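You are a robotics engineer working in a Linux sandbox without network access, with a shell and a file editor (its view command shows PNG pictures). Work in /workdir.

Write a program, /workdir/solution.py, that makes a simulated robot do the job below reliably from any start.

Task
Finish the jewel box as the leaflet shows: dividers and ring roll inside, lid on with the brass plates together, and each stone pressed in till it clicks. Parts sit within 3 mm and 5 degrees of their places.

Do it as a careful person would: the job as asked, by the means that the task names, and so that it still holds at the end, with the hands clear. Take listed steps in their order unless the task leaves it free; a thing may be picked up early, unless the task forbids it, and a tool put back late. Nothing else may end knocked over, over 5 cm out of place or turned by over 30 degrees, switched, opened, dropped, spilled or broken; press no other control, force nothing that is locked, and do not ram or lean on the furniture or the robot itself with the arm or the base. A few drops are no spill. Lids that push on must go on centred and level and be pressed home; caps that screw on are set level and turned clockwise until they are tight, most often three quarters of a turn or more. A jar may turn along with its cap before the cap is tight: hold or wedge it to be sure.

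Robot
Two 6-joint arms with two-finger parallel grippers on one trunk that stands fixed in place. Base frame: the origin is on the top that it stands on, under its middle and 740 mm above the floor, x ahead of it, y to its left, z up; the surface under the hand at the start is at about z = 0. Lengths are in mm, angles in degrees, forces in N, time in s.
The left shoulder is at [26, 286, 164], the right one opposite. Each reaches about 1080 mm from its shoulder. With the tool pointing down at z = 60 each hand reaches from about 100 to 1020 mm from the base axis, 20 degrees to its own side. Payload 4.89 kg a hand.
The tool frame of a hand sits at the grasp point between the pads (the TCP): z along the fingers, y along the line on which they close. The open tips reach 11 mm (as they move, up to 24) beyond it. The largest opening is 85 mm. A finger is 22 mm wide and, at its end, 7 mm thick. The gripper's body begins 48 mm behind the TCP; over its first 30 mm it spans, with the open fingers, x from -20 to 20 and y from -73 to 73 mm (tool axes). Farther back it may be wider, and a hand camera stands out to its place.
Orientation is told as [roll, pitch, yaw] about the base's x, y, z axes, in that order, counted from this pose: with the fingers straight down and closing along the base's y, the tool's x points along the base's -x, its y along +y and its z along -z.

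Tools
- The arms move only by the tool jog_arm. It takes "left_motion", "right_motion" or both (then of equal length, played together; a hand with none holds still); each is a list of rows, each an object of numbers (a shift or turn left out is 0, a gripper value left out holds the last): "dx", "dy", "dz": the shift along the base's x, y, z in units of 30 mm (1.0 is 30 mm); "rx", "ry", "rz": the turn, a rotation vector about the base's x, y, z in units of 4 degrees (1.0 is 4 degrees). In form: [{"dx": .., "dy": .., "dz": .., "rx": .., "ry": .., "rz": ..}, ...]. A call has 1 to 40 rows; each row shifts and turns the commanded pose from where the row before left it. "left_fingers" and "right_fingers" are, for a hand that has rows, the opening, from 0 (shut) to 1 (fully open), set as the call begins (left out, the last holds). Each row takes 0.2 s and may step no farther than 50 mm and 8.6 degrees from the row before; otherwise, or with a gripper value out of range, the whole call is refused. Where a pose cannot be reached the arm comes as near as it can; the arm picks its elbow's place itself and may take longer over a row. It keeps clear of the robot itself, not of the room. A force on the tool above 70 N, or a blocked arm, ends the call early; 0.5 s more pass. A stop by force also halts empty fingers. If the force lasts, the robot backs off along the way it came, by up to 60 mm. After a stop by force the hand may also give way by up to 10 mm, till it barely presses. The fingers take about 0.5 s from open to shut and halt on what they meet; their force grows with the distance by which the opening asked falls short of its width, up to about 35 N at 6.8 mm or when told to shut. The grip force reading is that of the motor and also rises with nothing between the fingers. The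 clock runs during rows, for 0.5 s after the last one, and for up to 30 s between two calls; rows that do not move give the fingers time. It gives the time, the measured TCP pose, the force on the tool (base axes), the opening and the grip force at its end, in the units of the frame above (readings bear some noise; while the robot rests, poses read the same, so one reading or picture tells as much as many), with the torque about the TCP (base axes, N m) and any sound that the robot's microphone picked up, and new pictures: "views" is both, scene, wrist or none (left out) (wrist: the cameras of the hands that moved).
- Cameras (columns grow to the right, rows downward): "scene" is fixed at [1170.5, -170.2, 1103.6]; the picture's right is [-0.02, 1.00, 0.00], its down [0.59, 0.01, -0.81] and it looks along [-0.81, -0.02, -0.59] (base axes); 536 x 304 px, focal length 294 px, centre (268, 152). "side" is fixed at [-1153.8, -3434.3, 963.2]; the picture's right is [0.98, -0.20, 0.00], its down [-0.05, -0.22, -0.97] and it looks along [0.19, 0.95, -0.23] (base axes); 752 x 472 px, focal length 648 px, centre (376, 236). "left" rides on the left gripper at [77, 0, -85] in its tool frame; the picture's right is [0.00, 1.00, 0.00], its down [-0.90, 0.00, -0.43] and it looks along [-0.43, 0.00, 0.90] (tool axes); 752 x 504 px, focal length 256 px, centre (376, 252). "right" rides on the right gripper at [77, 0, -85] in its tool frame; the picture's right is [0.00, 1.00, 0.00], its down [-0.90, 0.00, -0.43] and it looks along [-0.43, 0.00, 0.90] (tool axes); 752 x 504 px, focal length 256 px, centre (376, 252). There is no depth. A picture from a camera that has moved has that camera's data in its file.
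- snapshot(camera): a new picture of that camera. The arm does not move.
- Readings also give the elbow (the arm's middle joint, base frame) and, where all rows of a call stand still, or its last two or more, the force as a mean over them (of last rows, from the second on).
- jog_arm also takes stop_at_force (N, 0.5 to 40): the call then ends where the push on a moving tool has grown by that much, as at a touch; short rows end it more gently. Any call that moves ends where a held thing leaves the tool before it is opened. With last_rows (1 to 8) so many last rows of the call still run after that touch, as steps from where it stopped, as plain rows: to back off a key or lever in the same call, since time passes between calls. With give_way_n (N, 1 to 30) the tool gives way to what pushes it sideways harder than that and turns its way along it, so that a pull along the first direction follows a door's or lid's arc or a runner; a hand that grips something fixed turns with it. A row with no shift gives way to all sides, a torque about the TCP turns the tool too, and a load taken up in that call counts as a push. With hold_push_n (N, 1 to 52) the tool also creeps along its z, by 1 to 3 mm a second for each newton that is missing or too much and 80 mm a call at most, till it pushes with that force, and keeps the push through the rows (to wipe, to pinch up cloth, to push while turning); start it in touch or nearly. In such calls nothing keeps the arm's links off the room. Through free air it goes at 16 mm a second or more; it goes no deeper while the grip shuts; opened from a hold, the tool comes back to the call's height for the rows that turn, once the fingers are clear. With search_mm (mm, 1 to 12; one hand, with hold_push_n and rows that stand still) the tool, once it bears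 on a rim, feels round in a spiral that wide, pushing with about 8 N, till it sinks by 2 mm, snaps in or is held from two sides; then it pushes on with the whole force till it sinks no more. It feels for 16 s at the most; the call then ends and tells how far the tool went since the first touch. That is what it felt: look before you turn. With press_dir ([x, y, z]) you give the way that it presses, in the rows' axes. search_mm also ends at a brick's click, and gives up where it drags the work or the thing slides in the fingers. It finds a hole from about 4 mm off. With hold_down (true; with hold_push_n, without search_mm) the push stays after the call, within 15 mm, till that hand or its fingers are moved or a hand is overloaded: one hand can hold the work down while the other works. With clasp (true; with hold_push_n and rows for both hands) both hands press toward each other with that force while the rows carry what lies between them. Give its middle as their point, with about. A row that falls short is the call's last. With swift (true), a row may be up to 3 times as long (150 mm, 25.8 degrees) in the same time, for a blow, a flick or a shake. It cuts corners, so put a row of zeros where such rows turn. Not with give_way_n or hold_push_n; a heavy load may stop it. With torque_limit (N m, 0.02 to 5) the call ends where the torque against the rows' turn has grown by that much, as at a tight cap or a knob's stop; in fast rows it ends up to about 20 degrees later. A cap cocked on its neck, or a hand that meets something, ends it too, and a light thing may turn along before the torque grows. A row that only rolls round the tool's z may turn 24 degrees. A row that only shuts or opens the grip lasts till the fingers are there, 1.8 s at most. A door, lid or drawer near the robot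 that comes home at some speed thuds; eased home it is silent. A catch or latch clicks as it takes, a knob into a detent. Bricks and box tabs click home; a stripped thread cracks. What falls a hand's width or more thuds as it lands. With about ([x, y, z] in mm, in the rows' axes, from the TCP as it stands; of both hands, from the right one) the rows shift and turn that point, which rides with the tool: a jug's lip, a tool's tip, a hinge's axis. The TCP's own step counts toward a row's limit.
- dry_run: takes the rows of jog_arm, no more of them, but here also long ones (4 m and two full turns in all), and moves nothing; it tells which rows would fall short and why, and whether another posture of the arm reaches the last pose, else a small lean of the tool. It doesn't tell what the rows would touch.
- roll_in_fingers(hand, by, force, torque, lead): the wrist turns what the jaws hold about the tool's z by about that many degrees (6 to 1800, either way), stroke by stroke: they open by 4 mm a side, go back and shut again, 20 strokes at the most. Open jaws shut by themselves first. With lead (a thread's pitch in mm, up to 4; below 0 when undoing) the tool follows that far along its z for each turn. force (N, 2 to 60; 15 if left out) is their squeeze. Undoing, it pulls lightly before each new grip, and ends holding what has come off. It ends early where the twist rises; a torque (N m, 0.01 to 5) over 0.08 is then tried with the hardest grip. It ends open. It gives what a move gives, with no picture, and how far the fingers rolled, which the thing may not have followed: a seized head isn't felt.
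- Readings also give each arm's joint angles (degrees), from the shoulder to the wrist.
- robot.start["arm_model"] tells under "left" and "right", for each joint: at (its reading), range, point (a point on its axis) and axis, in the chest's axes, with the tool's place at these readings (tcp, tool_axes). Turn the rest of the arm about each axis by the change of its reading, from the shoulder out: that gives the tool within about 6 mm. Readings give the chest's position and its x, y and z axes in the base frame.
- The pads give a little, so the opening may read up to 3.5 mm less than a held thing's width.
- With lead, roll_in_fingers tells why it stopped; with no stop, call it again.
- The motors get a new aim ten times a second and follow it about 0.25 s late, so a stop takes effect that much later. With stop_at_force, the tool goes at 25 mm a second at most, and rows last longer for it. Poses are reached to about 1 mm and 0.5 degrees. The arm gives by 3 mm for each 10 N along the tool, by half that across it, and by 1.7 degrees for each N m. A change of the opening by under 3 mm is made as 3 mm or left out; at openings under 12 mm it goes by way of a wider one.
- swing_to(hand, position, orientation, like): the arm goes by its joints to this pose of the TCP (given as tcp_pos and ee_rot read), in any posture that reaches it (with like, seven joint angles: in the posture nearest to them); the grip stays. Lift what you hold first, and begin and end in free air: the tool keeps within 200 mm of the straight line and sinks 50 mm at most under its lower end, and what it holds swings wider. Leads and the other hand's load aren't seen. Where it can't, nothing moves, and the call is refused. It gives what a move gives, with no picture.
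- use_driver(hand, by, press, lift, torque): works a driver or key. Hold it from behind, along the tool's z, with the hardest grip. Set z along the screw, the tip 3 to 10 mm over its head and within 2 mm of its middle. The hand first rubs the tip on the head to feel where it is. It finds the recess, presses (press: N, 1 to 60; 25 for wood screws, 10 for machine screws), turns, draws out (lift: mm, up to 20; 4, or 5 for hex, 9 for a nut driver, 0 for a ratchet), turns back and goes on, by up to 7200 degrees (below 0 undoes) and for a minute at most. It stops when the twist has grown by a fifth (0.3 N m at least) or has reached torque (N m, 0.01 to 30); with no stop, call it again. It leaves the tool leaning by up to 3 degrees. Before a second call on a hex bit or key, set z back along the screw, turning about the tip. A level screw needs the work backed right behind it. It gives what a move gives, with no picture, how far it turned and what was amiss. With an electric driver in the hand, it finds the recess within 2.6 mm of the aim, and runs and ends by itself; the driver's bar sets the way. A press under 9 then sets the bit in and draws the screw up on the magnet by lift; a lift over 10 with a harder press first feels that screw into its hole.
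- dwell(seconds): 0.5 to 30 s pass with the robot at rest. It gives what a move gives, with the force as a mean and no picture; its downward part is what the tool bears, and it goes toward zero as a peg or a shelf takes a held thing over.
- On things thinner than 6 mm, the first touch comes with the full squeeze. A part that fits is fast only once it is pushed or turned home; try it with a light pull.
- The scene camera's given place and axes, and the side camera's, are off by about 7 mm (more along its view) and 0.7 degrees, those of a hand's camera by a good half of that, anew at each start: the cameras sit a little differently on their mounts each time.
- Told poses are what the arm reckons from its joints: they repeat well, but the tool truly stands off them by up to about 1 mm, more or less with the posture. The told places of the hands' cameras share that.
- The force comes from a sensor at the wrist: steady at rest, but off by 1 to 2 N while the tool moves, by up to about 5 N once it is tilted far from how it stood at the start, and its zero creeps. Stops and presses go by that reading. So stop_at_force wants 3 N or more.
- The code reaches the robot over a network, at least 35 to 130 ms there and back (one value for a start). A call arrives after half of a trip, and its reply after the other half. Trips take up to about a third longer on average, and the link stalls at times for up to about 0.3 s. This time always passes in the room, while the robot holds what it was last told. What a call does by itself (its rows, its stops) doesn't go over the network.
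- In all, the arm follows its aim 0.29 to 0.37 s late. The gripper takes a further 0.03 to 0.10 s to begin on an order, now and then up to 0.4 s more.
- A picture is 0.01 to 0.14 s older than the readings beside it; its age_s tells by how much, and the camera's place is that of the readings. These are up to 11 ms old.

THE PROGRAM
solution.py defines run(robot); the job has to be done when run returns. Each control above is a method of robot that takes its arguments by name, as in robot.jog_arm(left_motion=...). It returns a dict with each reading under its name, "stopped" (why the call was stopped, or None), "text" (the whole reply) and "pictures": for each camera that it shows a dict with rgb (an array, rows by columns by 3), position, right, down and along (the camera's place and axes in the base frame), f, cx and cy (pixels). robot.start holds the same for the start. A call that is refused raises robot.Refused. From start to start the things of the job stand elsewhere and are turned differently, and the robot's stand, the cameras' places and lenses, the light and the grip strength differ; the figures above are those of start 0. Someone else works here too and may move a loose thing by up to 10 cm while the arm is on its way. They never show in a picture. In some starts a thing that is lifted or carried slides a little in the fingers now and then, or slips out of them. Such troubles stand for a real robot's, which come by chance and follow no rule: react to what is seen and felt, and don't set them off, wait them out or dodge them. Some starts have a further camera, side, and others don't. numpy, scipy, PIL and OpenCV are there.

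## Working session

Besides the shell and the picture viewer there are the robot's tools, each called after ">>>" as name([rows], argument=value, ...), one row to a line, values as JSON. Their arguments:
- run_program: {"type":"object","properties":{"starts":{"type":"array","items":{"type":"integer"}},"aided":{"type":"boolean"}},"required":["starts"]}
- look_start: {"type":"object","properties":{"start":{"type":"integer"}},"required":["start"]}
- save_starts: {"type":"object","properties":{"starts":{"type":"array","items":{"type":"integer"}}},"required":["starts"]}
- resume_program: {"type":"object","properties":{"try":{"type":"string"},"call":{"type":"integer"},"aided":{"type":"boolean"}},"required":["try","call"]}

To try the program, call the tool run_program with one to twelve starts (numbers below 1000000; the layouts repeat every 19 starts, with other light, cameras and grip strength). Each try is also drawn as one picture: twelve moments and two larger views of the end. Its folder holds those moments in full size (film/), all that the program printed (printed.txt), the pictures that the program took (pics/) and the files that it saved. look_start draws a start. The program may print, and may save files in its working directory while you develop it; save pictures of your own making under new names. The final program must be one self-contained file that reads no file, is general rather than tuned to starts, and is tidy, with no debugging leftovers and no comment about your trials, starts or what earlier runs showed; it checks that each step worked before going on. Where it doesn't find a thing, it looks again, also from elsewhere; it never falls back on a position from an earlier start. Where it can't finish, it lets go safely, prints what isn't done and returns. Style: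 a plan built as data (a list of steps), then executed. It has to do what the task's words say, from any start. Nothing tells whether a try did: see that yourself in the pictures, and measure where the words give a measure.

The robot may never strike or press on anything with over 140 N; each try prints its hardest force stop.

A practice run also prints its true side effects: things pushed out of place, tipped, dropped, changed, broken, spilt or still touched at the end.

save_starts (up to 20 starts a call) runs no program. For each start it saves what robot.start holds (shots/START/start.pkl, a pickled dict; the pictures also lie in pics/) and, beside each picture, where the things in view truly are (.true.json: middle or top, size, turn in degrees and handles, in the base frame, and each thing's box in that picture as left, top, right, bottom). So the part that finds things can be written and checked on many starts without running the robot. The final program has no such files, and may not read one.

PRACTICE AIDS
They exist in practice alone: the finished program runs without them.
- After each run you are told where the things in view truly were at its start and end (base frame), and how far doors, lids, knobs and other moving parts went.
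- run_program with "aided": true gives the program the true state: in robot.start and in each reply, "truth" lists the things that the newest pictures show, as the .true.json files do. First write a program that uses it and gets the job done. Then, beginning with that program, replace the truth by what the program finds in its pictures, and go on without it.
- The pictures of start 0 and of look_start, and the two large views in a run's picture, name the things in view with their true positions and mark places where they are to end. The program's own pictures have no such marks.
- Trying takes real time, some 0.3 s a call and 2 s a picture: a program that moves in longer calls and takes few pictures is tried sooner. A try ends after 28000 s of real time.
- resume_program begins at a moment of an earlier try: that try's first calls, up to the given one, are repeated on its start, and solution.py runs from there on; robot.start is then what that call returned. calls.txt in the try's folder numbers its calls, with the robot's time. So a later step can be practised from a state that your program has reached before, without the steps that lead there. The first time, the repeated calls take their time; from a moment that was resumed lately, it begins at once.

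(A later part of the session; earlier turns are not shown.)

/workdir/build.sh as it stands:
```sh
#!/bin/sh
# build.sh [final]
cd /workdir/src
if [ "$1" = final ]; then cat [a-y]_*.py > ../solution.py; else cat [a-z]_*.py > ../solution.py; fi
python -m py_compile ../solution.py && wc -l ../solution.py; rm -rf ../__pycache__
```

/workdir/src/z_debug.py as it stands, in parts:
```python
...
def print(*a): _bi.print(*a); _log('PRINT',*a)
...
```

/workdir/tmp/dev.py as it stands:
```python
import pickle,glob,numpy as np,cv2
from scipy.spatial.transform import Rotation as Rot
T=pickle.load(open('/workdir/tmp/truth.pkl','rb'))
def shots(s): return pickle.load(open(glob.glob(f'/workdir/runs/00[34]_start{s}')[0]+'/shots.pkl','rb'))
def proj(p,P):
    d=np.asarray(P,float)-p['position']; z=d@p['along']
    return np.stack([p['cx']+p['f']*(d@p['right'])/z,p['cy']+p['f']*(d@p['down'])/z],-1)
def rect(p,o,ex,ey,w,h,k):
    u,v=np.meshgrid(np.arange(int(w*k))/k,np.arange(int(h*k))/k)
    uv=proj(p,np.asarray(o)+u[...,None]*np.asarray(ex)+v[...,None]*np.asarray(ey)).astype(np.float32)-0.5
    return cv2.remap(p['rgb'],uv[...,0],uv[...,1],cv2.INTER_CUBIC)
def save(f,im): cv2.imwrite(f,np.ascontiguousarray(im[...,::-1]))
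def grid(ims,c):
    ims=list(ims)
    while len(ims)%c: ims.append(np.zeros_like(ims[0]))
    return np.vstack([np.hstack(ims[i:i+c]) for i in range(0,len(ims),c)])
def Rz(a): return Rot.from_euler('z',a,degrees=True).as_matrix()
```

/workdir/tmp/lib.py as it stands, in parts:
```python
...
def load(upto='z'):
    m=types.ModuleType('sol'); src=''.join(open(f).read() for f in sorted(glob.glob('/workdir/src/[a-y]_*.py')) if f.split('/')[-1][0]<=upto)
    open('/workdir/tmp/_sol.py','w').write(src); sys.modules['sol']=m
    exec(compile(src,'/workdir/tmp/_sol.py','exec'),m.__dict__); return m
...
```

```bash
cd /workdir && cat src/f_*.py src/g_*.py
```

```text
# ---------------------------------------------------------------- the arms

DOWN = np.diag([-1.0, 1, -1, 1])     # the tool pointing down, closing along y
HIGH = 340                           # a TCP height that clears everything on the table
Posture = namedtuple("Posture", "fine radius spin joints")


class Trouble(Exception):
    """Something did not go as planned: look again and retry."""


class Dropped(Trouble):
    """The part is no longer between the fingers."""


@lru_cache(None)
def outline_points(shape):
    return np.vstack([shape.edges[::2, 0], shape.skin[0], shape.points])


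def between(start, goal, share, extra_turn=0):
    """Tool poses at these shares of the straight way: yaw and lean change evenly."""
    def split(pose):
        x, y, z, w = Rotation.from_matrix((pose @ DOWN)[:3, :3]).as_quat()
        yaw = np.degrees(2 * np.arctan2(z, w))
        return yaw, turn_of(turn(z=-yaw) @ pose @ DOWN)

    (yaw, lean), (last_yaw, last_lean) = split(start), split(goal)
    swing = wrapped(last_yaw - yaw) + extra_turn
    return np.array([shift(*(start[:3, 3] + s * (goal - start)[:3, 3])) @ turn(z=yaw + s * swing) @
                     turn(*(lean + s * (last_lean - lean))) @ DOWN for s in share])


def steps_of(path):
    """The shifts and rotation vectors from each pose of a path to the next."""
    turns = path[1:, :3, :3] @ path[:-1, :3, :3].transpose(0, 2, 1)
    return np.diff(path[:, :3, 3], axis=0), Rotation.from_matrix(turns).as_rotvec(degrees=True)


def paced(path, stride, twist):
    """The same way in even steps of at most `stride` mm and `twist` degrees, eased at the ends."""
    shifts, turns = steps_of(path)
    clock = np.r_[0, np.cumsum(np.maximum(norm(shifts, axis=1) / stride,
                                          norm(turns, axis=1) / twist) + 1e-9)]
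    sizes = np.r_[0.4, np.ones(int(np.ceil(max(clock[-1] - 0.8, 0)))), 0.4]
    poses = [path[0]]
    for moment in np.cumsum(sizes) / sizes.sum() * clock[-1]:
        k = min(np.searchsorted(clock, moment), len(clock) - 1) - 1
        share = (moment - clock[k]) / (clock[k + 1] - clock[k])
        poses.append(placed(turn(*(share * turns[k])) @ path[k], path[k, :3, 3] + share * shifts[k]))
    return np.array(poses)


def rows_of(path):
    return [dict(zip(("dx", "dy", "dz", "rx", "ry", "rz"), map(float, np.r_[way / 30, twist / 4])))
            for way, twist in zip(*steps_of(path))]


class Arm:
    """One arm with its hand and camera."""

    def __init__(self, robot, side):
        self.robot, self.side, self.sign = robot, side, 1 if side == "left" else -1
        self.base = np.array(robot.start["arm_model"][side]["point"][0])
        self.lens, self.calibrated, self.parked = np.zeros(7), False, False
        self.load = self.hold = None      # the thing in the fingers and its pose in the tool frame
        self.heard = ""
        self.read(robot.start)

    def read(self, reply):
        self.pose = shift(*reply[self.side + "_tcp_pos"])
        self.pose[:3, :3] = Rotation.from_euler("xyz", reply[self.side + "_ee_rot"], True).as_matrix()
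        self.pose = self.pose @ DOWN
        self.opening = float(np.clip(reply[self.side + "_width"], 0, 85))
        self.force = np.array(reply[self.side + "_wrist_force"])
        self.heard += str(reply.get("heard", ""))
        if self.load:
            self.load.pose = self.pose @ self.hold

    def posture(self, poses):
        """Whether the arm can take these tool poses, and where its wrist and forearm then are."""
        along, across = poses[:, :3, 2], -poses[:, :3, 0]
        wrist = poses[:, :3, 3] - 242 * along
        x, y, _ = (wrist - self.base).T
        radius = np.minimum(np.hypot(x, y), norm((poses[:, :3, 3] - self.base)[:, :2], axis=1))
        heading = np.arctan2(y, x) + self.sign * np.arcsin(np.minimum(134 / np.hypot(x, y), 1))
        ahead = np.c_[np.cos(heading), np.sin(heading), 0 * x]
        left = np.cross([0, 0, 1], ahead)
        axis = unit(np.cross(along, left))
        knuckle = wrist - 100 * axis
        out, up = ((knuckle - self.base) * ahead).sum(1), knuckle[:, 2] - 164
        bend = np.arccos(np.clip((out ** 2 + up ** 2 - 425 ** 2 - 392 ** 2) / (2 * 425 * 392), -1, 1))
        rise = np.arctan2(up, out) + np.arctan2(392 * np.sin(bend), 425 + 392 * np.cos(bend))
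        spin = np.degrees(np.arctan2((np.cross(across, axis) * along).sum(1), (axis * across).sum(1)))
        fine = ((radius > 200) & (bend > 0.25) & (bend < 2.8) & (abs(spin) < 172) &
                (abs((along * left).sum(1)) < 0.9))
        elbow = self.base + [0, 0, 164] + 425 * (ahead * np.cos(rise)[:, None] +
                                                 np.outer(np.sin(rise), [0, 0, 1]))
        forearm = knuckle + 127 * self.sign * left
        joints = [wrist + 50 * along, wrist, wrist - 45 * along, knuckle, (knuckle + forearm) / 2]
        joints += [forearm + share * (elbow - forearm) for share in (0, 0.2, 0.4, 0.6)]
        return Posture(fine, radius, spin, np.stack(joints, 1))

    def links_gap(self, posture, terrain):
        return terrain.gap(posture.joints, 45) - 45

    def route(self, goal, terrain, start=None, opening=None, load=None, floor=0):
        """A clear path to a tool pose, or None.  A load is carried low, just over what it passes."""
        start = self.pose if start is None else start
        points = outline_points(hand_shape(round(self.opening if opening is None else opening)))
        if load is not None:
            points = np.vstack([points, load])
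        way = (goal - start)[:3, 3] * [1, 1, 0]
        share = np.linspace(0, 1, 14 + int(norm(way) / 14))
        best, margin = (np.inf, None), 22 if load is None else 15
        for extra_turn in (0, 360, -360):
            straight = between(start, goal, share, extra_turn)
            if load is not None:
                straight[1:-1, 2, 3] = min(start[2, 3], goal[2, 3])
            for bulge in (0, 0.2, -0.2, 0.45, -0.45):
                path = straight.copy()
                path[:, :3, 3] += np.outer(bulge * np.sin(np.pi * share), np.cross([0, 0, 1], way))
                posture = self.posture(path)
                if not posture.fine[1:].all() or abs(np.diff(posture.spin)).max() > 90:
                    continue
                gap = np.minimum(terrain.gap(apply(path, points), 14), self.links_gap(posture, terrain))
                need = path[:, 2, 3] + np.maximum(margin - gap, 0)
                need[1:-1] = np.maximum(need[1:-1], floor)
                shifts, turns = steps_of(path)
                run = np.r_[0, np.cumsum(norm(shifts[:, :2], axis=1) + 1.5 * norm(turns, axis=1))]
                path[:, 2, 3] = (need - np.maximum(abs(run[:, None] - run) - 15, 0)).max(1)
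                cost = run[-1] + 4 * path[:, 2, 3].mean() + 3 * np.maximum(250 - posture.radius, 0).max()
                if cost < best[0] and need.max() < 480 and self.posture(path).fine[1:].all():
                    best = cost, np.array([start, *path, goal])
        return best[1]

    def reaches(self, path):
        """Asks the robot whether it can follow a path that begins at the tool."""
        coarse = path[np.unique(np.linspace(0, len(path) - 1, 40).round().astype(int))]
        try:
            reply = self.robot.dry_run(**{self.side + "_motion": rows_of(coarse)})
        except self.robot.Refused:
            return False
        return "fall short" not in reply["text"]

    def jog(self, rows, fingers=None, **options):
        """Runs rows; tells whether they were stopped early."""
        if fingers is not None:
            options[self.side + "_fingers"] = float(np.clip(fingers / 85, 0, 1))
        width = self.opening
        for first in range(0, len(rows), 40):
            reply = self.robot.jog_arm(**{self.side + "_motion": rows[first:first + 40]}, **options)
            self.read(reply)
            if self.load and fingers is None and (self.opening < 0.5 * width or
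                                                  "left the tool" in (reply["stopped"] or "")):
                raise Dropped(f"the {self.load.name} slipped out of the fingers")
            if reply["stopped"]:
                return True
        return False

    def follow(self, path, stride=None, fingers=None):
        """Moves along a path through free air."""
        stride = stride or (26 if self.load else 45)
        rows = rows_of(paced(np.array(path), stride, 6 if self.load else 8))
        if self.jog(rows + [{"dx": 0.0}], fingers):
            raise Trouble("the hand was stopped on its way")
        if norm((self.pose - path[-1])[:3, 3]) > 5 or norm(turn_of(self.pose @ inv(path[-1]))) > 3:
            raise Trouble("the arm fell short")

    def go(self, goal, stride=None, fingers=None):
        self.follow([self.pose, goal], stride, fingers)

    def aim(self, goal):
        """Goes to a pose close by and trims what is left over."""
        for _ in range(3):
            if norm((self.pose - goal)[:3, 3]) < 0.25 and norm(turn_of(self.pose @ inv(goal))) < 0.15:
                break
            self.go(goal, 15)

    def feel(self, goal, force, stride=4):
        """Moves straight to a pose but stops at a touch; tells whether it touched."""
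        rows = rows_of(paced(np.array([self.pose, goal]), stride, 2))
        return self.jog(rows, stop_at_force=force)

    def set_fingers(self, opening):
        self.jog([{"dx": 0.0}] * 3, opening)

    def release(self, opening):
        self.load = None
        self.set_fingers(opening)

    def swing(self, heading):
        """Rises and swings round the arm's own base, high over the table."""
        top = placed(self.pose, [*self.pose[:2, 3], max(HIGH, self.pose[2, 3])])
        x, y, _ = top[:3, 3] - self.base
        first, radius = np.degrees(np.arctan2(y, x)), np.hypot(x, y)
        spin = self.posture(top[None]).spin[0]
        share = np.linspace(0, 1, 30)
        level = between(turn(z=-first) @ top, DOWN, share)
        if abs(spin + wrapped(-yaw_of(level[0] @ DOWN))) > 90:
            level = between(turn(z=-first) @ top, DOWN, share, -360 * np.sign(spin))
        self.follow([self.pose] + [
            shift(*self.base) @ turn(z=first + s * (heading - first)) @
            placed(pose, [radius + min(2 * s, 1) * (450 - radius), 0, top[2, 3] + s * (HIGH - top[2, 3])])
            for s, pose in zip(share, level)])

    def look(self):
        return View(self.robot.snapshot(camera=self.side)["pictures"][self.side], self.lens, self.opening)


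# ---------------------------------------------------------------- ways to hold a part

Grip = namedtuple("Grip", "tool width cost")      # the tool's pose in the part's frame
Move = namedtuple("Move", "cost grip opening goal final")
Hold = namedtuple("Hold", "widths tips offsets leans")

# For seating a part: the width across each direction of closing, the finger tips' height over
# the part's foot, and how far off its middle and how leaning the fingers may be.
HOLDS = {
    "short divider": Hold({0: 6}, 11, (0, 20, -20), (0, 20, -20)),
    "long divider": Hold({0: 6}, 11, (0, 15, 35, -45), (0, 20, -20)),
    "ring roll": Hold({0: 36}, 10, (0,), (0,)),
    "lid": Hold({yaw: 20 for yaw in range(0, 180, 15)}, 25.5, (0,), (0, 15, -15)),
    "oval": Hold({0: 22, 90: 32}, 5.8, (0,), (0,)),
    "round": Hold({yaw: 21 for yaw in range(0, 180, 15)}, 5.8, (0,), (0,)),
    "square": Hold({0: 19, 90: 19}, 5.8, (0,), (0,)),
}


@lru_cache(None)
def seating_grips(kind):
    hold, grips = HOLDS[kind], []
    for (yaw, width), side, offset, lean in product(hold.widths.items(), (0, 180), hold.offsets,
                                                    hold.leans):
        slant = np.radians(lean)
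        tips = shift(offset - 9 * np.tan(slant), 0, hold.tips + 11 * abs(np.sin(slant)))
        tool = turn(z=yaw) @ tips @ turn(y=lean) @ turn(z=side) @ DOWN @ shift(z=-tip_reach(width))
        grips.append(Grip(tool, width, abs(offset) / 2 + abs(lean) + 3 * (width - min(hold.widths.values()))))
    return grips


def shifting_grips(shape, pose, rest):
    """Grips by which a part can be taken as it lies and be set down in another way."""
    cloud = np.vstack([solid.skin(max(0.7, shape.radius / 30))[0] for solid in shape.solids])
    ups = pose[2, :3], turn(*rest)[2, :3]
    closings = [turn(z=yaw) for yaw in range(0, 360, 15 if len(shape.spins) > 4 else 90)]
    grips = []
    for closing in closings + [turn(x=90), turn(x=-90)] * int(shape.radius > 40):
        across = cloud @ closing[:3, 1]
        width = np.ptp(across)
        if width > 81 or abs(ups[0] @ closing[:3, 1]) > 0.45 or abs(ups[1] @ closing[:3, 1]) > 0.1:
            continue
        faces = cloud[across > across.max() - 0.8], cloud[across < across.min() + 0.8]
        for lean in range(0, 360, 15):
            frame = shift(*shape.centre) @ closing @ turn(y=lean) @ DOWN
            tilts = np.degrees(np.arccos([-up @ frame[:3, 2] for up in ups]).real)
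            if tilts.max() > 56:
                continue
            pads, best = [apply(inv(frame), face) for face in faces], (0, None)
            for offset in (0, 3, -3, 6, -6) + (25, -25) * int(shape.radius > 40):
                corners = apply(frame, np.array(list(product((offset - 11, offset + 11),
                                                             (-width / 2 - 9, width / 2 + 9), [0]))))
                depth = min(12, *(((corners @ up).min() - (cloud @ up).min() - clear) / -(up @ frame[:3, 2])
                                  for up, clear in zip(ups, (1.5, -1.5 if rest == UPRIGHT else 0.5))))
                covered = min(((abs(pad[:, 0] - offset) < 11) & (pad[:, 2] < depth)).mean() for pad in pads)
                covered = min(1, covered * max(1, np.ptp(pads[0][:, 0]) / 22)) - abs(offset) / 150
                if covered > best[0]:
                    best = covered, frame @ shift(offset, 0, depth - tip_reach(width))
            if best[0] > 0.25:
                grips.append(Grip(best[1], width, 60 * (1 - best[0]) + tilts.sum() / 3 + width / 4))
    return grips


def strain(arm, tools, opening, terrain):
    """The cost of these tool poses: endless where they cannot be taken, high where it is tight."""
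    posture = arm.posture(tools)
    points = apply(tools, outline_points(hand_shape(round(opening))))
    cost = np.maximum(260 - posture.radius, 0) / 2 + np.maximum(abs(posture.spin) - 60, 0) / 12
    for margin, price in ((1, np.inf), (4, 25), (9, 10), (16, 4)):
        cost = cost + np.where(terrain.gap(points, margin) < 0, price, 0)
    fine = (posture.fine & arm.posture(tools @ shift(z=-60)).fine &
            (arm.links_gap(posture, terrain) > 5))
    return np.where(fine, cost, np.inf)


def pick_options(arm, pose, grips, terrain):
    """(cost, grip, opening) for the grips by which the arm can take a part, cheapest first."""
    options = []
    for width in {round(grip.width) for grip in grips}:
        some = [grip for grip in grips if round(grip.width) == width]
        tools = np.array([pose @ grip.tool for grip in some])
        wide, narrow = min(width + 18, 85), min(width + 8, 85)
        costs = strain(arm, tools, wide, terrain), strain(arm, tools, narrow, terrain) + 20
        options += [(min(a, b) + grip.cost, grip, wide if a <= b else narrow)
                    for a, b, grip in zip(*costs, some) if min(a, b) < np.inf]
    return sorted(options, key=lambda option: option[0])


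def release_pose(kind, seat, grip, terrain):
    """Where the tool lets go: at the seat, or just above it if the fingers do not fit beside it."""
    tool = seat @ grip.tool
    if kind != "ring roll":
        return tool
    fingers = apply(tool, outline_points(hand_shape(round(grip.width + 8))))
    return shift(z=1.5 - terrain.gap(fingers, 2)) @ tool


def seating_moves(arm, part, seat, terrain):
    """Moves that take the part straight to its seat."""
    moves = []
    for (cost, grip, opening), spin in product(pick_options(arm, part.pose, seating_grips(part.kind),
                                                            terrain), part.shape.spins):
        moves.append(Move(cost, grip, opening, seat @ turn(z=spin), True))
    costs = np.full(len(moves), np.inf)
    for width in {move.grip.width for move in moves}:
        some = [k for k, move in enumerate(moves) if move.grip.width == width]
        tools = np.array([release_pose(part.kind, moves[k].goal, moves[k].grip, terrain) for k in some])
        picks = np.array([part.pose @ moves[k].grip.tool for k in some])
        costs[some] = (strain(arm, tools, width + 8, terrain) +
                       abs(arm.posture(tools).spin - arm.posture(picks).spin) / 20)
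    return [move._replace(cost=move.cost + cost) for move, cost in zip(moves, costs) if cost < np.inf]


def free_spots(part, arms, terrain):
    """Bare places near the part that both arms reach."""
    spots = np.array(list(product(range(150, 560, 20), range(-320, 330, 20), [0])), float)
    room = sum(terrain.under(spots, int(part.shape.radius) + margin) > 0 for margin in (25, 45, 65))
    cost = norm(spots - part.centre, axis=1) + np.choose(room, [0, 100, 300, np.inf])
    for arm in arms:
        cost[norm(spots - arm.base, axis=1) < 290] = np.inf
    chosen = []
    while len(chosen) < 5 and cost.min() < np.inf:
        chosen.append(spots[cost.argmin()])
        cost[norm(spots - chosen[-1], axis=1) < 60] = np.inf
    return chosen


def shifting_moves(arm, part, spots, terrain):
    """Moves that set the part down on a bare spot, as nearly upright as one grip can turn it."""
    shape, moves = part.shape, []
    if part.kind == "lid":
        ways = [(UPRIGHT, seating_grips("lid"))]
    else:
        ways = [(rest, shifting_grips(shape, part.pose, rest))
                for rest in shape.rests if rest != UPSIDE_DOWN]
    for rest, grips in ways:
        goals = np.array([resting(shape, rest, yaw, spot) for spot in spots for yaw in range(0, 360, 30)])
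        detour = np.repeat(np.arange(len(spots)) * 5, 12) + 150 * (rest != UPRIGHT)
        for cost, grip, opening in pick_options(arm, part.pose, grips, terrain)[:16] if spots else ():
            tools = goals @ grip.tool
            spin = arm.posture((part.pose @ grip.tool)[None]).spin
            costs = strain(arm, tools, opening, terrain) + detour + abs(arm.posture(tools).spin - spin) / 20
            moves += [Move(cost + costs[k], grip, opening, goals[k], False)
                      for k in np.argsort(costs)[:2] if costs[k] < np.inf]
    return moves
```

```bash
cd /workdir && cat src/h_*.py src/i_*.py src/z_*.py; cat tmp/lib.py
```

```text
# ---------------------------------------------------------------- moving about and looking

MAST = Shape([tower(ellipse(48, 48), [(1, 0), (1, 55)], "black"), block((-150, 45), 20, (0, 900), "black")])
ARM_FOOT = Shape([tower(ellipse(76, 76), [(1, 0), (1, 100)], "black"),
                  tower(ellipse(62, 62), [(1, 0), (1, 235)], "black")])
SURVEY = [(440, 250, 0), (440, -200, 0), (280, -230, 12), (270, 90, 12)]   # TCP x, y and pitch
SLOTS = 26


class Station:
    """The two arms, of which one works at a time, and what their cameras have seen."""

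    def __init__(self, robot):
        self.arms = [Arm(robot, "left"), Arm(robot, "right")]
        self.fixtures = [(MAST, shift())] + [(ARM_FOOT, shift(*arm.base)) for arm in self.arms]
        kinds = ["box", "leaflet", "lid", "tray", "bead", "board", "rack", "long divider",
                 "short divider", "ring roll"] + [kind for kind, cups in CUPS.items() for _ in cups]
        self.scene = Scene([Thing(kind) for kind in kinds])

    def thing(self, kind):
        return next(thing for thing in self.scene.things if thing.kind == kind)

    def terrain(self, *left_out):
        return Terrain(self.scene.bodies(self.arm.load, *left_out) + self.fixtures)

    def way_to(self, goal, fingers=None, terrain=None):
        arm = self.arm
        load = apply(arm.hold, outline_points(arm.load.shape)) if arm.load else None
        path = arm.route(goal, terrain or self.terrain(), opening=fingers, load=load,
                         floor=0 if arm.load else min(115, max(arm.pose[2, 3], goal[2, 3])))
        return path if path is not None and arm.reaches(path) else None

    def travel(self, goal, fingers=None):
        path = self.way_to(goal, fingers)
        if path is None:
            raise Trouble("there is no clear way for the hand")
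        self.arm.follow(path, fingers=fingers)

    def park(self, arm):
        if not arm.parked:
            arm.swing(160 * arm.sign)
            arm.parked = True

    def use(self, arm):
        """Parks the other arm behind the robot and brings this one out."""
        self.park(next(other for other in self.arms if other is not arm))
        self.arm = arm
        if arm.parked:
            arm.swing(-25 * arm.sign)
            arm.parked = False

    def look(self):
        """Takes a picture and follows up anything that is no longer where it was."""
        view = self.arm.look()
        for thing in self.scene.things:
            if thing.pose is not None and thing.base is None and thing is not self.arm.load:
                self.scene.follow(thing, view)
        return view

    def look_at(self, thing, slant, earlier=(), facing=None):
        """A close view of a thing, at a slant from the vertical and from a new side."""
        arm, target, small = self.arm, thing.centre, thing.shape.radius < 25
        terrain, others = self.terrain(), self.scene.bodies(thing, thing.base) + self.fixtures
        pitch = min(0, 25.4 + (12 if small else -6) - slant)
        options = []
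        for yaw, distance in product(range(0, 360, 15), np.array([170, 215, 280]) + thing.shape.radius / 3):
            sight = (turn(z=yaw) @ turn(y=-slant))[:3, 2]
            tool = turn(z=yaw) @ turn(y=pitch) @ DOWN
            tool = placed(tool, target + distance * sight - apply(tool, MOUNT[:3, 3]))
            hidden = cast(others, target + distance * sight, -sight[None])[0][0] < distance - 12
            again = sum(max(0, unit(view.eye - target) @ sight - 0.7) for view in earlier)
            askew = 0 if facing is None else 1 - abs(np.cos(np.radians(yaw - facing)))
            options.append((tool, 400 * hidden + 900 * again + 900 * askew + distance))
        tools = np.array([tool for tool, _ in options])
        spins = arm.posture(np.array([arm.pose, *tools])).spin
        costs = (strain(arm, shift(z=-18) @ tools, 85, terrain) + [cost for _, cost in options] +
                 abs(spins[1:] - spins[0]) / 3 + norm((tools - arm.pose)[:, :3, 3], axis=1) / 5)
        for k in np.argsort(costs)[:12]:
            path = self.way_to(tools[k], 85, terrain) if costs[k] < np.inf else None
            if path is not None:
                arm.follow(path, fingers=85)
                return self.look()
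        raise Trouble(f"the {thing.name} cannot be looked at")

    def survey(self, second_look=False):
        """Looks over the whole table and finds whatever is not known."""
        arm, views = self.arm, []
        arm.go(placed(arm.pose, [*arm.pose[:2, 3], HIGH]), fingers=85)
        for x, y, pitch in SURVEY:
            tool = shift(x, y * arm.sign, HIGH) @ turn(z=-20 * arm.sign) @ turn(y=pitch) @ DOWN
            if second_look:
                tool = shift(30, -60 * arm.sign, -20) @ tool @ turn(z=-50 * arm.sign)
            path = self.way_to(tool)
            if path is not None:
                arm.follow(path)
                views.append(self.look())
        self.search(views)
        if not arm.calibrated and self.thing("box").pose is not None:
            self.calibrate(views)
            for thing in self.scene.things:
                if thing.base is None and thing.kind != "box":
                    thing.lose()
            self.search(views)

    def search(self, views):
        box = self.thing("box")
        for thing in self.scene.things:
            if thing.pose is not None or thing.base is not None:
                continue
            if thing.kind == "leaflet" and box.pose is not None:
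                self.scene.find(thing, views, box.centre, 520)
            elif not (thing.kind.endswith("divider") and self.find_in_rack(thing, views)):
                if self.scene.find(thing, views) and thing.kind in ("box", "lid", "rack", "board"):
                    self.scene.settle(thing, views)

    def find_in_rack(self, divider, views):
        """Tries the divider in either slot of the rack; tells whether it stands there."""
        rack, shape = self.thing("rack"), divider.shape
        if rack.pose is None:
            return False
        others = self.scene.bodies(divider)
        taken = [thing.own_pose[1, 3] for thing in self.scene.things
                 if thing.base is rack and thing is not divider]
        poses = [rack.pose @ shift(x, y, 4) for x in range(-12, 13, 3) for y in (SLOTS, -SLOTS)
                 if all(y * other < 0 for other in taken)]
        pose = max(poses, key=lambda pose: edge_support(shape, pose, views, others)[0])
        ways = [fit([(shape, pose @ turn(z=spin))], views, others, (5, 0.5, 0.5, 1, 0.3, 0.5),
                    (3, 2, 1.5), rack.pose)[0] for spin in (0, 180)[:3 - len(shape.spins)]]
        supports = [edge_support(shape, pose, views, others) for pose in ways]
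        best = np.argmax([support for support, _ in supports])
        if supports[best][0] < -0.12 * supports[best][1]:
            return False
        divider.base = rack
        divider.pose = ways[best]
        return True

    def calibrate(self, views=()):
        """Learns how the camera sits on the hand by looking at the box from several sides."""
        box, close = self.thing("box"), []
        for slant, side in ((32, 90), (8, 0), (32, 90), (25, 0)):
            close.append(self.look_at(box, slant, close, yaw_of(box.pose) + side))
        things = [thing for thing in (box, self.thing("lid")) if thing.pose is not None]
        views = close + list(views)
        for _ in range(2):
            poses = fit([thing.body for thing in things], views, self.scene.bodies(*things), LEVEL,
                        (9, 6, 4, 2.5, 1.5), calibrate=True)
            for thing, pose in zip(things, poses):
                thing.pose = pose
        if not any(thing.base is box for thing in self.scene.things):
            self.scene.settle(box, views)
        self.arm.calibrated = True

    def refit(self, thing, views, play=NEARLY_LEVEL):
        """Fits a known thing closely; gives the share of its edges that are there."""
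        others = self.scene.bodies(thing)
        pose = fit([thing.body], views, others, play, (5, 3, 1.5))[0]
        support, total = edge_support(thing.shape, pose, views, others)
        thing.pose = pose
        return support / max(total, 1) + 0.35

    def inspect(self, part):
        """Looks at a part closely, from as many sides as it takes to tell how it lies."""
        rack, views = self.thing("rack"), []
        for slant in (0, 48, 48, 48):
            facing = yaw_of(part.pose) + 90 if part.kind.endswith("divider") else None
            views.append(self.look_at(part, slant, views, facing if len(views) < 2 else None))
            if part.pose is None:
                raise Trouble(f"the {part.name} is not where it was")
            if part.base is rack:
                self.refit(rack, views)
                if not self.find_in_rack(part, views):
                    part.lose()
                    raise Trouble(f"the {part.name} is not in the rack")
                if len(views) > (part.kind == "long divider"):
                    break
            else:
                quality, lead = self.scene.settle(part, views)
                if quality < 0.2:
                    part.lose()
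                    raise Trouble(f"the {part.name} is not where it was")
                if lead > 60 and len(views) > (part.kind != "lid"):
                    break
        return views


# ---------------------------------------------------------------- the job

Step = namedtuple("Step", "kind base seat entry")    # entry: height over the seat at which it goes in
PLAN = [
    Step("short divider", "box", shift(CROSSING, 0, FLOOR) @ turn(z=90), RIM - FLOOR),
    Step("long divider", "box", shift(0, 0, FLOOR), RIM - FLOOR),
    Step("ring roll", "box", shift(26.5, 25, FLOOR), RIM - FLOOR),
    Step("lid", "box", shift(0, 0, LID_FOOT), RIM - LID_FOOT),
    *[Step(kind, "lid", shift(x, y, LID_TOP), 4.5) for kind, cups in CUPS.items() for x, y in cups],
]
ATTEMPTS = 10


class Job(Station):
    """Carries out the steps of the plan."""

    def __init__(self, robot):
        super().__init__(robot)
        self.seated = []

    def seat_of(self, step):
        base = self.thing(step.base)
        if base.pose is None:
            raise Trouble(f"the {base.name} is not where it was")
        return base.pose @ step.seat

    def part_for(self, step):
        """The loose part of the step's kind that is nearest to its seat; looks for it if need be."""
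        for second_look in (False, True, None):
            parts = [thing for thing in self.scene.things if thing.kind == step.kind and
                     thing not in self.seated and thing.pose is not None]
            if parts and self.thing(step.base).pose is not None:
                return min(parts, key=lambda part: norm(part.centre - self.seat_of(step)[:3, 3]))
            if second_look is not None:
                self.survey(second_look)
        raise Trouble(f"the {step.kind} or the {step.base} is not to be seen")

    def moves_for(self, arm, part, step):
        """The arm's ways to bring the part on, cheapest first."""
        terrain, moves = self.terrain(part), []
        if tilt_of(part.pose) < 6:
            moves = seating_moves(arm, part, self.seat_of(step), terrain)
        detours = shifting_moves(arm, part, free_spots(part, self.arms, terrain), terrain)
        moves += [move._replace(cost=move.cost + 200) for move in detours]
        return sorted(moves, key=lambda move: move.cost)

    def choose_arm(self, part, step, shunned):
        def cost(arm):
            moves = self.moves_for(arm, part, step)
            return (moves[0].cost if moves else 2000) + 70 * (arm is not self.arm) + 300 * shunned.count(arm)

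        self.use(min(self.arms, key=cost))
        if not self.arm.calibrated:
            self.arm.set_fingers(85)
            self.calibrate()

    def choose_move(self, part, step):
        """The cheapest move that the robot says it can make, and the way to its start."""
        arm, terrain, tried = self.arm, self.terrain(), []
        for move in self.moves_for(arm, part, step):
            grasp, put = part.pose @ move.grip.tool, move.goal @ move.grip.tool
            if any(norm(grasp - other) < 0.01 for other in tried) or len(tried) > 25:
                continue
            way = arm.route(self.above(part, move), terrain, opening=move.opening, floor=0)
            carry = arm.route(shift(z=50) @ put, self.terrain(part), shift(z=25) @ grasp, move.grip.width)
            if way is None or carry is None:
                continue
            if arm.reaches(np.array([*way[::4], way[-1], grasp, *carry[::4], carry[-1], put])):
                return move, way
            tried.append(grasp)
        raise Trouble(f"the {part.name} is out of reach")

    @staticmethod
    def above(part, move):
        return part.pose @ move.grip.tool @ shift(z=-(22 + part.shape.size[2]))

    def pick(self, part, move, way, views):
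        arm = self.arm
        arm.follow(way, fingers=move.opening)
        before = part.pose
        view = self.look()
        if part.pose is None or mismatch(part.shape, part.pose, before)[0] > 3:
            raise Trouble(f"the {part.name} has moved")
        if self.refit(part, [view] + views[:1], (3, 3, 1, 0.2, 0.2, 3)) < 0.2:
            raise Trouble(f"the {part.name} has moved")
        grasp, above = part.pose @ move.grip.tool, self.above(part, move)
        arm.aim(above)
        if arm.feel(grasp, 8, 5):
            arm.go(above)
            raise Trouble(f"the fingers met something at the {part.name}")
        arm.aim(grasp)
        off = (inv(arm.pose) @ grasp)[:3, 3]
        arm.set_fingers(0)
        if abs(arm.opening - move.grip.width) > 3:
            arm.set_fingers(move.opening)
            arm.go(above)
            raise Trouble(f"the fingers missed the {part.name}")
        part.ride_on(None)
        arm.load, arm.hold = part, shift(off[0], 0, off[2]) @ inv(move.grip.tool)
        arm.go(shift(z=18) @ arm.pose, 12)
        self.check_hold(self.look())

    def check_hold(self, view):
        """Sees how the part sits in the fingers."""
        arm, part = self.arm, self.arm.load
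        pose = fit([(part.shape, view.tool @ arm.hold)], [view], self.scene.bodies(part),
                   (3, 0.5, 3, 0.5, 5, 0.5), frame=view.tool)[0]
        return inv(view.tool) @ pose

    def set_down(self, move):
        arm = self.arm
        tool = move.goal @ inv(arm.hold)
        self.travel(shift(z=18) @ tool)
        arm.feel(shift(z=-1) @ tool, 4, 2)
        arm.release(move.opening)
        arm.go(arm.pose @ shift(z=-45), 25)

    def line_up(self, step, tool_at):
        """Brings the held part over its seat, as seen from there."""
        arm, base = self.arm, self.thing(step.base)
        height = step.entry + 14
        if step.kind == "lid":
            tool = tool_at(height + 6)
            back = 118 - apply(inv(tool) @ base.pose, base.shape.points)[:, 0].max()
            ways = (self.way_to(tool @ shift(-back, aside)) for aside in (0, 110, -110))
            arm.follow(next((way for way in ways if way is not None), [arm.pose] * 2))
        else:
            self.travel(tool_at(height))
        for _ in range(4):
            before, view = tool_at(height), self.look()
            self.seat_of(step)
            self.check_hold(view)
            if self.refit(base, [view]) < 0.3:
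                raise Trouble(f"the {base.name} is not where it was")
            if norm((tool_at(height) - before)[:3, 3]) < 4 or step.kind == "lid":
                break
            self.travel(tool_at(height))
        if step.kind == "lid":
            self.travel(tool_at(height))
        arm.aim(tool_at(step.entry + 3))

    def seat(self, step, part, move):
        arm = self.arm
        spin = inv(self.seat_of(step)) @ move.goal
        spin = turn(z=min(part.shape.spins, key=lambda angle: abs(wrapped(angle - yaw_of(spin)))))

        def tool_at(height):
            return shift(z=height) @ self.seat_of(step) @ spin @ inv(arm.hold)

        self.line_up(step, tool_at)
        if step.kind == "ring roll":
            grip = move.grip._replace(tool=inv(arm.hold))
            arm.feel(release_pose(part.kind, self.seat_of(step) @ spin, grip, self.terrain()), 5, 2)
        else:
            arm.feel(tool_at(-4), 6, 2)
            if (arm.pose - tool_at(0))[2, 3] > 2.8:
                raise Trouble(f"the {part.name} does not go in")
        arm.heard = ""
        if step.base == "lid":
            arm.feel(shift(z=-10) @ arm.pose, 22, 1)
            arm.go(tool_at(0))
        arm.release(arm.opening + 9)
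        arm.go(shift(z=step.entry + 30) @ arm.pose, 25)
        part.pose = self.seat_of(step) @ spin

    def confirm(self, step, part):
        """Looks whether the part sits where it belongs."""
        base = self.thing(step.base)
        part.ride_on(base)
        views = [self.look_at(part, 12)]
        self.refit(base, views)
        self.refit(part, views, (5, 5, 1, 1, 1, 5))
        distance, angle = mismatch(part.shape, part.pose, self.seat_of(step))
        return distance < 2.5 and angle < 4

    def recover(self):
        """Empties the hand and lifts it clear."""
        arm, part = self.arm, self.arm.load
        if part and arm.opening < 3:
            arm.load = None
            part.lose()
        arm.go(shift(z=45) @ arm.pose, 20)
        if arm.load:
            terrain = self.terrain()
            spot = free_spots(part, self.arms, terrain)[0]
            self.set_down(Move(0, None, arm.opening + 14, resting(part.shape, UPRIGHT, yaw_of(part.pose), spot), False))

    def perform(self, step):
        shunned = []
        for _ in range(ATTEMPTS):
            try:
                part = self.part_for(step)
                self.choose_arm(part, step, shunned)
                views = self.inspect(part)
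                try:
                    move, way = self.choose_move(part, step)
                except Trouble:
                    shunned.append(self.arm)
                    raise
                self.pick(part, move, way, views)
                if not move.final:
                    self.set_down(move)
                    continue
                self.seat(step, part, move)
                if self.confirm(step, part):
                    self.seated.append(part)
                    return True
                part.ride_on(None)
            except Trouble as trouble:
                print(f"{step.kind}: {trouble}")
                self.recover()
        return False


def run(robot):
    job = Job(robot)
    job.use(job.arms[0])
    job.survey()
    for number, step in enumerate(PLAN):
        if not job.perform(step):
            print("Not done:", ", ".join(left.kind for left in PLAN[number:]))
            break
    job.arm.swing(20 * job.arm.sign)


# ======== dev harness (never in the final file)
import pickle as _pk, time as _tm, traceback as _tb, builtins as _bi
_KIND={'jewel box':'box','jewel box lid':'lid','divider rack':'rack','stone board':'board','oval stone':'oval','round stone':'round','square stone':'square','ring roll':'ring roll','short divider':'short divider','long divider':'long divider'}
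_LOG=[None]; _REC=[]; _ST={'t':0,'n':0,'pic':0,'truth':[],'job':None}; _SNAP=[]
def _log(*a): _bi.print(f"[{_ST['n']} p{_ST['pic']} t{_ST['t']:.0f}]",*a,file=_LOG[0],flush=True)
def print(*a): _bi.print(*a); _log('PRINT',*a)
def _err(th,pose=None):
    pose=th.pose if pose is None else pose
    if pose is None: return 'None'
    c=apply(pose,th.shape.centre); ts=[t for t in _ST['truth'] if _KIND.get(t['name'])==th.kind]
    s=f"{c.round(1).tolist()} y{yaw_of(pose):.1f} T{tilt_of(pose):.1f}"
    if not ts: return s
    t=min(ts,key=lambda t:norm(c-t['centre'])); y=min((wrapped(yaw_of(pose)+sp-t['yaw']) for sp in th.shape.spins),key=abs)
    return s+f" ERR {(c-t['centre']).round(1).tolist()} y{y:.1f} trueT{t['tilt']}"
def _state(job): return dict(things=[(t.kind,None if t.own_pose is None else t.own_pose.copy(),None if t.base is None else job.scene.things.index(t.base)) for t in job.scene.things],lens={a.side:a.lens.copy() for a in job.arms},side=job.arm.side,load=job.scene.things.index(job.arm.load) if job.arm.load else None,hold=job.arm.hold,opening=job.arm.opening)
class _Proxy:
    def __init__(s,r): s._r=r; s.start=r.start; s.Refused=r.Refused
    def __getattr__(s,name):
        def call(**kw):
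            try: rep=getattr(s._r,name)(**kw)
            except s.Refused as e:
                _REC.append((name,kw,str(e))); _log('REFUSED',name,e); raise
            _ST['n']+=1; _ST['t']=rep.get('t',_ST['t']); rec=dict(rep)
            if rep.get('pictures'):
                _ST['pic']+=1; _ST['truth']=rep.get('truth',[]); rec['state']=_state(_ST['job']); rec['no']=_ST['pic']
                rec['pictures']={k:dict(p,rgb=cv2.imencode('.png',p['rgb'])[1]) for k,p in rep['pictures'].items()}
            _REC.append((name,kw,rec))
            if name=='jog_arm' and (rep['stopped'] or 'stop_at_force' in kw or 'hold_push_n' in kw or rep.get('heard')):
                h='left' if 'left_motion' in kw else 'right'
                _log('   jog',{k:v for k,v in kw.items() if 'motion' not in k},rep[h+'_tcp_pos'],'F',rep[h+'_wrist_force'],'w',rep[h+'_width'],(rep['stopped'] or '')[:110],rep.get('heard',''))
            if name=='dry_run' and 'short' in rep['text']: _log('   dry',rep['text'][:170])
            return rep
        return call
def _wrap(cls,name,fmt):
    if not hasattr(cls,name): return
    f=getattr(cls,name)
    def g(s,*a,**k):
        r=f(s,*a,**k); m=fmt(s,r,*a)
        if m: _log(name,m)
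        return r
    setattr(cls,name,g)
_wrap(Scene,'find',lambda s,r,t,v,*a:f"{t.kind} v{len(v)} {r} {_err(t)}" if len(v)<3 or not r else None)
_wrap(Scene,'settle',lambda s,r,t,v,*a:f"{t.kind} v{len(v)} {np.round(r,2)} {_err(t)}")
_wrap(Station,'refit',lambda s,r,t,v,*a:f"{t.kind} {np.round(r,2)} {_err(t)}")
_wrap(Station,'find_in_rack',lambda s,r,t,v:f"{t.kind} v{len(v)} {r} {_err(t)}")
_wrap(Station,'calibrate',lambda s,r,*a:f"{s.arm.side} {s.arm.lens.round(2)} {_err(s.thing('box'))}")
_wrap(Job,'choose_move',lambda s,r,p,*a:f"{p.kind} {s.arm.side} cost {r[0].cost:.0f} final {r[0].final} open {r[0].opening} tooltilt {180-tilt_of(p.pose@r[0].grip.tool):.0f}")
_wrap(Job,'confirm',lambda s,r,st,p:f"{p.kind} {r} {np.round(mismatch(p.shape,p.pose,s.seat_of(st)),1) if p.pose is not None else None}")
def _hold(s,r,v,*a):
    p=s.arm.load; c=p.shape.centre; r=s.arm.hold if r is None else r
    return f"{p.kind} d {(apply(r,c)-apply(s.arm.hold,c)).round(1)} {turn_of(r@inv(s.arm.hold)).round(1)} w{s.arm.opening} held: {_err(p,v.tool@s.arm.hold)}"
_wrap(Job,'check_hold',_hold)
_init=Job.__init__
def _i(s,*a): _ST['job']=s; _init(s,*a)
Job.__init__=_i
_run=run
def run(robot):
    _LOG[0]=open('log.txt','w'); t0=_tm.process_time(); t1=_tm.time()
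    try: _run(_Proxy(robot))
    except BaseException:
        _log(_tb.format_exc()); _bi.print(_tb.format_exc()[-500:])
    _log('END cpu',round(_tm.process_time()-t0),'wall',round(_tm.time()-t1))
    _pk.dump(({k:v for k,v in robot.start.items() if k!='pictures'},_REC),open('rec.pkl','wb'))
import sys,glob,pickle,types,time
import numpy as np, cv2
from dev import T,shots,save,grid
def load(upto='z'):
    m=types.ModuleType('sol'); src=''.join(open(f).read() for f in sorted(glob.glob('/workdir/src/[a-y]_*.py')) if f.split('/')[-1][0]<=upto)
    open('/workdir/tmp/_sol.py','w').write(src); sys.modules['sol']=m
    exec(compile(src,'/workdir/tmp/_sol.py','exec'),m.__dict__); return m
KIND={'jewel box':'box','jewel box lid':'lid','divider rack':'rack','stone board':'board','oval stone':'oval','round stone':'round','square stone':'square','leaflet':'leaflet','ring roll':'ring roll','short divider':'short divider','long divider':'long divider'}
PAL=np.array([(200,200,200),(120,120,200),(255,255,255),(40,40,40),(150,90,40),(255,0,90),(255,255,0),(255,200,150),(190,60,255),(0,255,255),(255,130,0),(255,0,0),(0,0,255)],np.float32)
def classmap(v): 
    s=v.shares; return (s@PAL+(1-s.sum(2))[...,None]*[0,160,0]).clip(0,255).astype(np.uint8)
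KIND.update({'scrap tray':'tray','cracked bead':'bead'})
def err(S,kind,pose,truth):
    """(xy error, z error, yaw error, tilt, true tilt) against the nearest true thing of that kind"""
    sh=S.SHAPES[kind]; c=S.apply(pose,sh.centre if kind!='leaflet' else np.array([0,0,132.]))
    ts=[t for t in truth if KIND.get(t['name'])==kind]
    if not ts: return None
    t=min(ts,key=lambda t:np.linalg.norm(c-t['centre'])); d=c-t['centre']
    y=min((S.wrapped(S.yaw_of(pose)+sp-t['yaw']) for sp in sh.spins),key=abs) if kind not in('round','bead') else 0
    return np.hypot(*d[:2]),d[2],y,S.tilt_of(pose),t['tilt']
def overlay(S,v,bodies,others=(),k=1,crop=None):
    im=cv2.resize(v.rgb,None,fx=k,fy=k,interpolation=cv2.INTER_CUBIC)
    for i,(sh,p) in enumerate(bodies):
        e=S.expected_edges(v,sh,p,list(bodies[:i])+list(bodies[i+1:])+list(others))
        for u in e.pixels: cv2.circle(im,tuple(np.rint((u+.5)*k-.5).astype(int).tolist()),0 if k<3 else 1,(0,255,0),-1)
    if crop:
        u=np.clip(v.project(S.apply(bodies[0][1],bodies[0][0].centre)),crop,v.size-crop).astype(int)
        im=im[(u[1]-crop)*k:(u[1]+crop)*k,(u[0]-crop)*k:(u[0]+crop)*k]
    return im
```

```bash
cd /workdir && python -c "
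import pickle,numpy as np
st,rec=pickle.load(open('runs/008_start0/rec.pkl','rb'))
for n,kw,r in rec:
    print(n,len(kw['right_motion']),kw['right_motion'][:2],kw['right_motion'][-3:]); print(r['text'])
print(st['arm_model']['right'])
"
```

```text
jog_arm 34 [{'dx': 0.0, 'dy': 0.0, 'dz': 0.5884648993720684, 'rx': 0.0, 'ry': 0.0, 'rz': 0.0}, {'dx': -0.054880500138896574, 'dy': -0.22983232466875733, 'dz': 1.2348684339612646, 'rx': 5.456817674800992e-06, 'ry': 0.00010934714067503193, 'rz': -0.17499611376993263}] [{'dx': -0.6226764156480101, 'dy': 1.331077909006376, 'dz': 0.0, 'rx': 0.0003760468540667098, 'ry': -0.0008024078783076172, 'rz': -1.4163700497068052}, {'dx': -0.22742871881979074, 'dy': 0.5427403757720147, 'dz': 0.0, 'rx': 0.00013710932138002573, 'ry': -0.0003268582936154543, 'rz': -0.5665480201406905}, {'dx': 0.0}]
t: 7.3
left_tcp_pos: [586.6, 149.7, 324.0]
left_ee_rot: [0.0, 0.0, 0.0]
left_wrist_force: [-0.3, 0.0, -0.2]
left_moment: [0.0, -0.05, 0.0]
left_width: 85.1
left_gripper_force: 0.1
left_joint angles: [14.1, 11.5, 0.0, 80.6, 92.1, 90.0, 14.1]
left_elbow: [141.1, 393.2, 579.8]
right_tcp_pos: [-339.3, -628.1, 339.9]
right_ee_rot: [-0.3, -0.1, -152.6]
right_wrist_force: [-0.4, -0.4, -0.1]
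right_moment: [0.05, -0.07, 0.01]
right_width: 85.1
right_gripper_force: 0.0
right_joint angles: [-169.6, -8.5, 0.0, 98.9, 90.6, 90.2, -17.0]
right_elbow: [122.9, -416.1, 584.1]
right hand out of reach, approached as far as the arm can: row 32 (row 32: joint 1 at its end (1 is at the shoulder); short by 42.0 mm and 5.0 degrees)
right joints allow a turn about the tool's z of: [190.0, -150.0]
chest position: [0.1, 0.0, 164.0]
chest axes: [[1.0, -0.0001, 0.0], [0.0001, 1.0, 0.0], [0.0, 0.0, 1.0]]
{'at': [-14.66, 10.49, 0.0, 87.52, 98.11, 89.98, -14.53], 'range': [[-170.0, 170.0], [-95.0, 112.0], [0.0, 0.0], [2.0, 164.0], [-66.0, 273.0], [-170.0, 170.0], [-175.0, 175.0]], 'point': [[60.0, -420.0, 0.0], [94.9, -286.5, 0.0], [94.9, -286.5, 0.0], [136.6, -432.8, 417.9], [512.2, -531.0, 363.3], [544.3, -408.2, 363.3], [641.2, -433.5, 263.5]], 'axis': [[0.0, 0.0, 1.0], [0.2531, 0.9674, 0.0], [0.0, 0.0, 0.0], [0.2531, 0.9674, 0.0], [-0.2531, -0.9674, 0.0], [-0.9674, 0.2531, -0.0017], [0.0018, -0.0001, -1.0]], 'slides': [False, False, False, False, False, False, False], 'tcp': [641.5, -433.5, 121.4], 'tool_axes': [[-1.0, 0.0022, -0.0018], [0.0022, 1.0, -0.0001], [0.0018, -0.0001, -1.0]]}
```

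```bash
cd /workdir && sed -i 's/arm.swing(160 \* arm.sign)/arm.swing(140 * arm.sign)/' src/h_eyes.py && ./build.sh
```

```text
1696 ../solution.py
```

>>> run_program(starts=[0], aided=true)

```text
start 0: the program ran to its end; ended at 1042 s after 344 calls; force stops 0; side effects: none; picture: runs/009_start0/film.png
truly, at the start (base frame, mm): jewel box middle [365.0, 87.0, 21.0], turned -160.0 degrees; short divider middle [394.0, 314.0, 17.0], turned -106.0 degrees; long divider middle [444.0, 300.0, 17.0], turned -106.0 degrees; ring roll middle [194.0, 144.0, 12.0], turned 101.0 degrees; jewel box lid middle [435.0, -199.0, 23.0], turned -92.0 degrees; oval stone middle [413.0, -333.0, 8.0], turned -126.0 degrees; leaflet middle [611.0, 0.0, 133.0], turned -88.0 degrees; scrap tray middle [415.0, -590.0, 11.0], turned -90.0 degrees; divider rack middle [419.0, 307.0, 6.0], turned -106.0 degrees; leaflet middle [617.0, -790.0, 133.0], turned -90.0 degrees
truly, at the end (base frame, mm): jewel box middle [365.0, 87.0, 21.0], turned -160.0 degrees; short divider middle [429.0, -38.0, 13.0], turned 110.0 degrees; long divider middle [439.0, 301.0, 17.0], turned -106.0 degrees; ring roll middle [194.0, 144.0, 12.0], turned 101.0 degrees; jewel box lid middle [435.0, -199.0, 23.0], turned -92.0 degrees; oval stone middle [159.0, -8.0, 8.0], turned -144.0 degrees; oval stone middle [413.0, -333.0, 8.0], turned -126.0 degrees; square stone middle [331.0, -34.0, 7.0], turned 4.0 degrees; square stone middle [176.0, -109.0, 7.0], turned -130.0 degrees; divider rack middle [415.0, 308.0, 6.0], turned -106.0 degrees
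short divider: the short divider does not go in
short divider: the short divider does not go in
short divider: the short divider does not go in
short divider: the short divider does not go in
short divider: the short divider does not go in
short divider: the short divider does not go in
short divider: the short divider does not go in
short divider: the short divider does not go in
short divider: the short divider does not go in
short divider: the short divider does not go in
Not done: short divider, long divider, ring roll, lid, oval, oval, round, round, square, square
```

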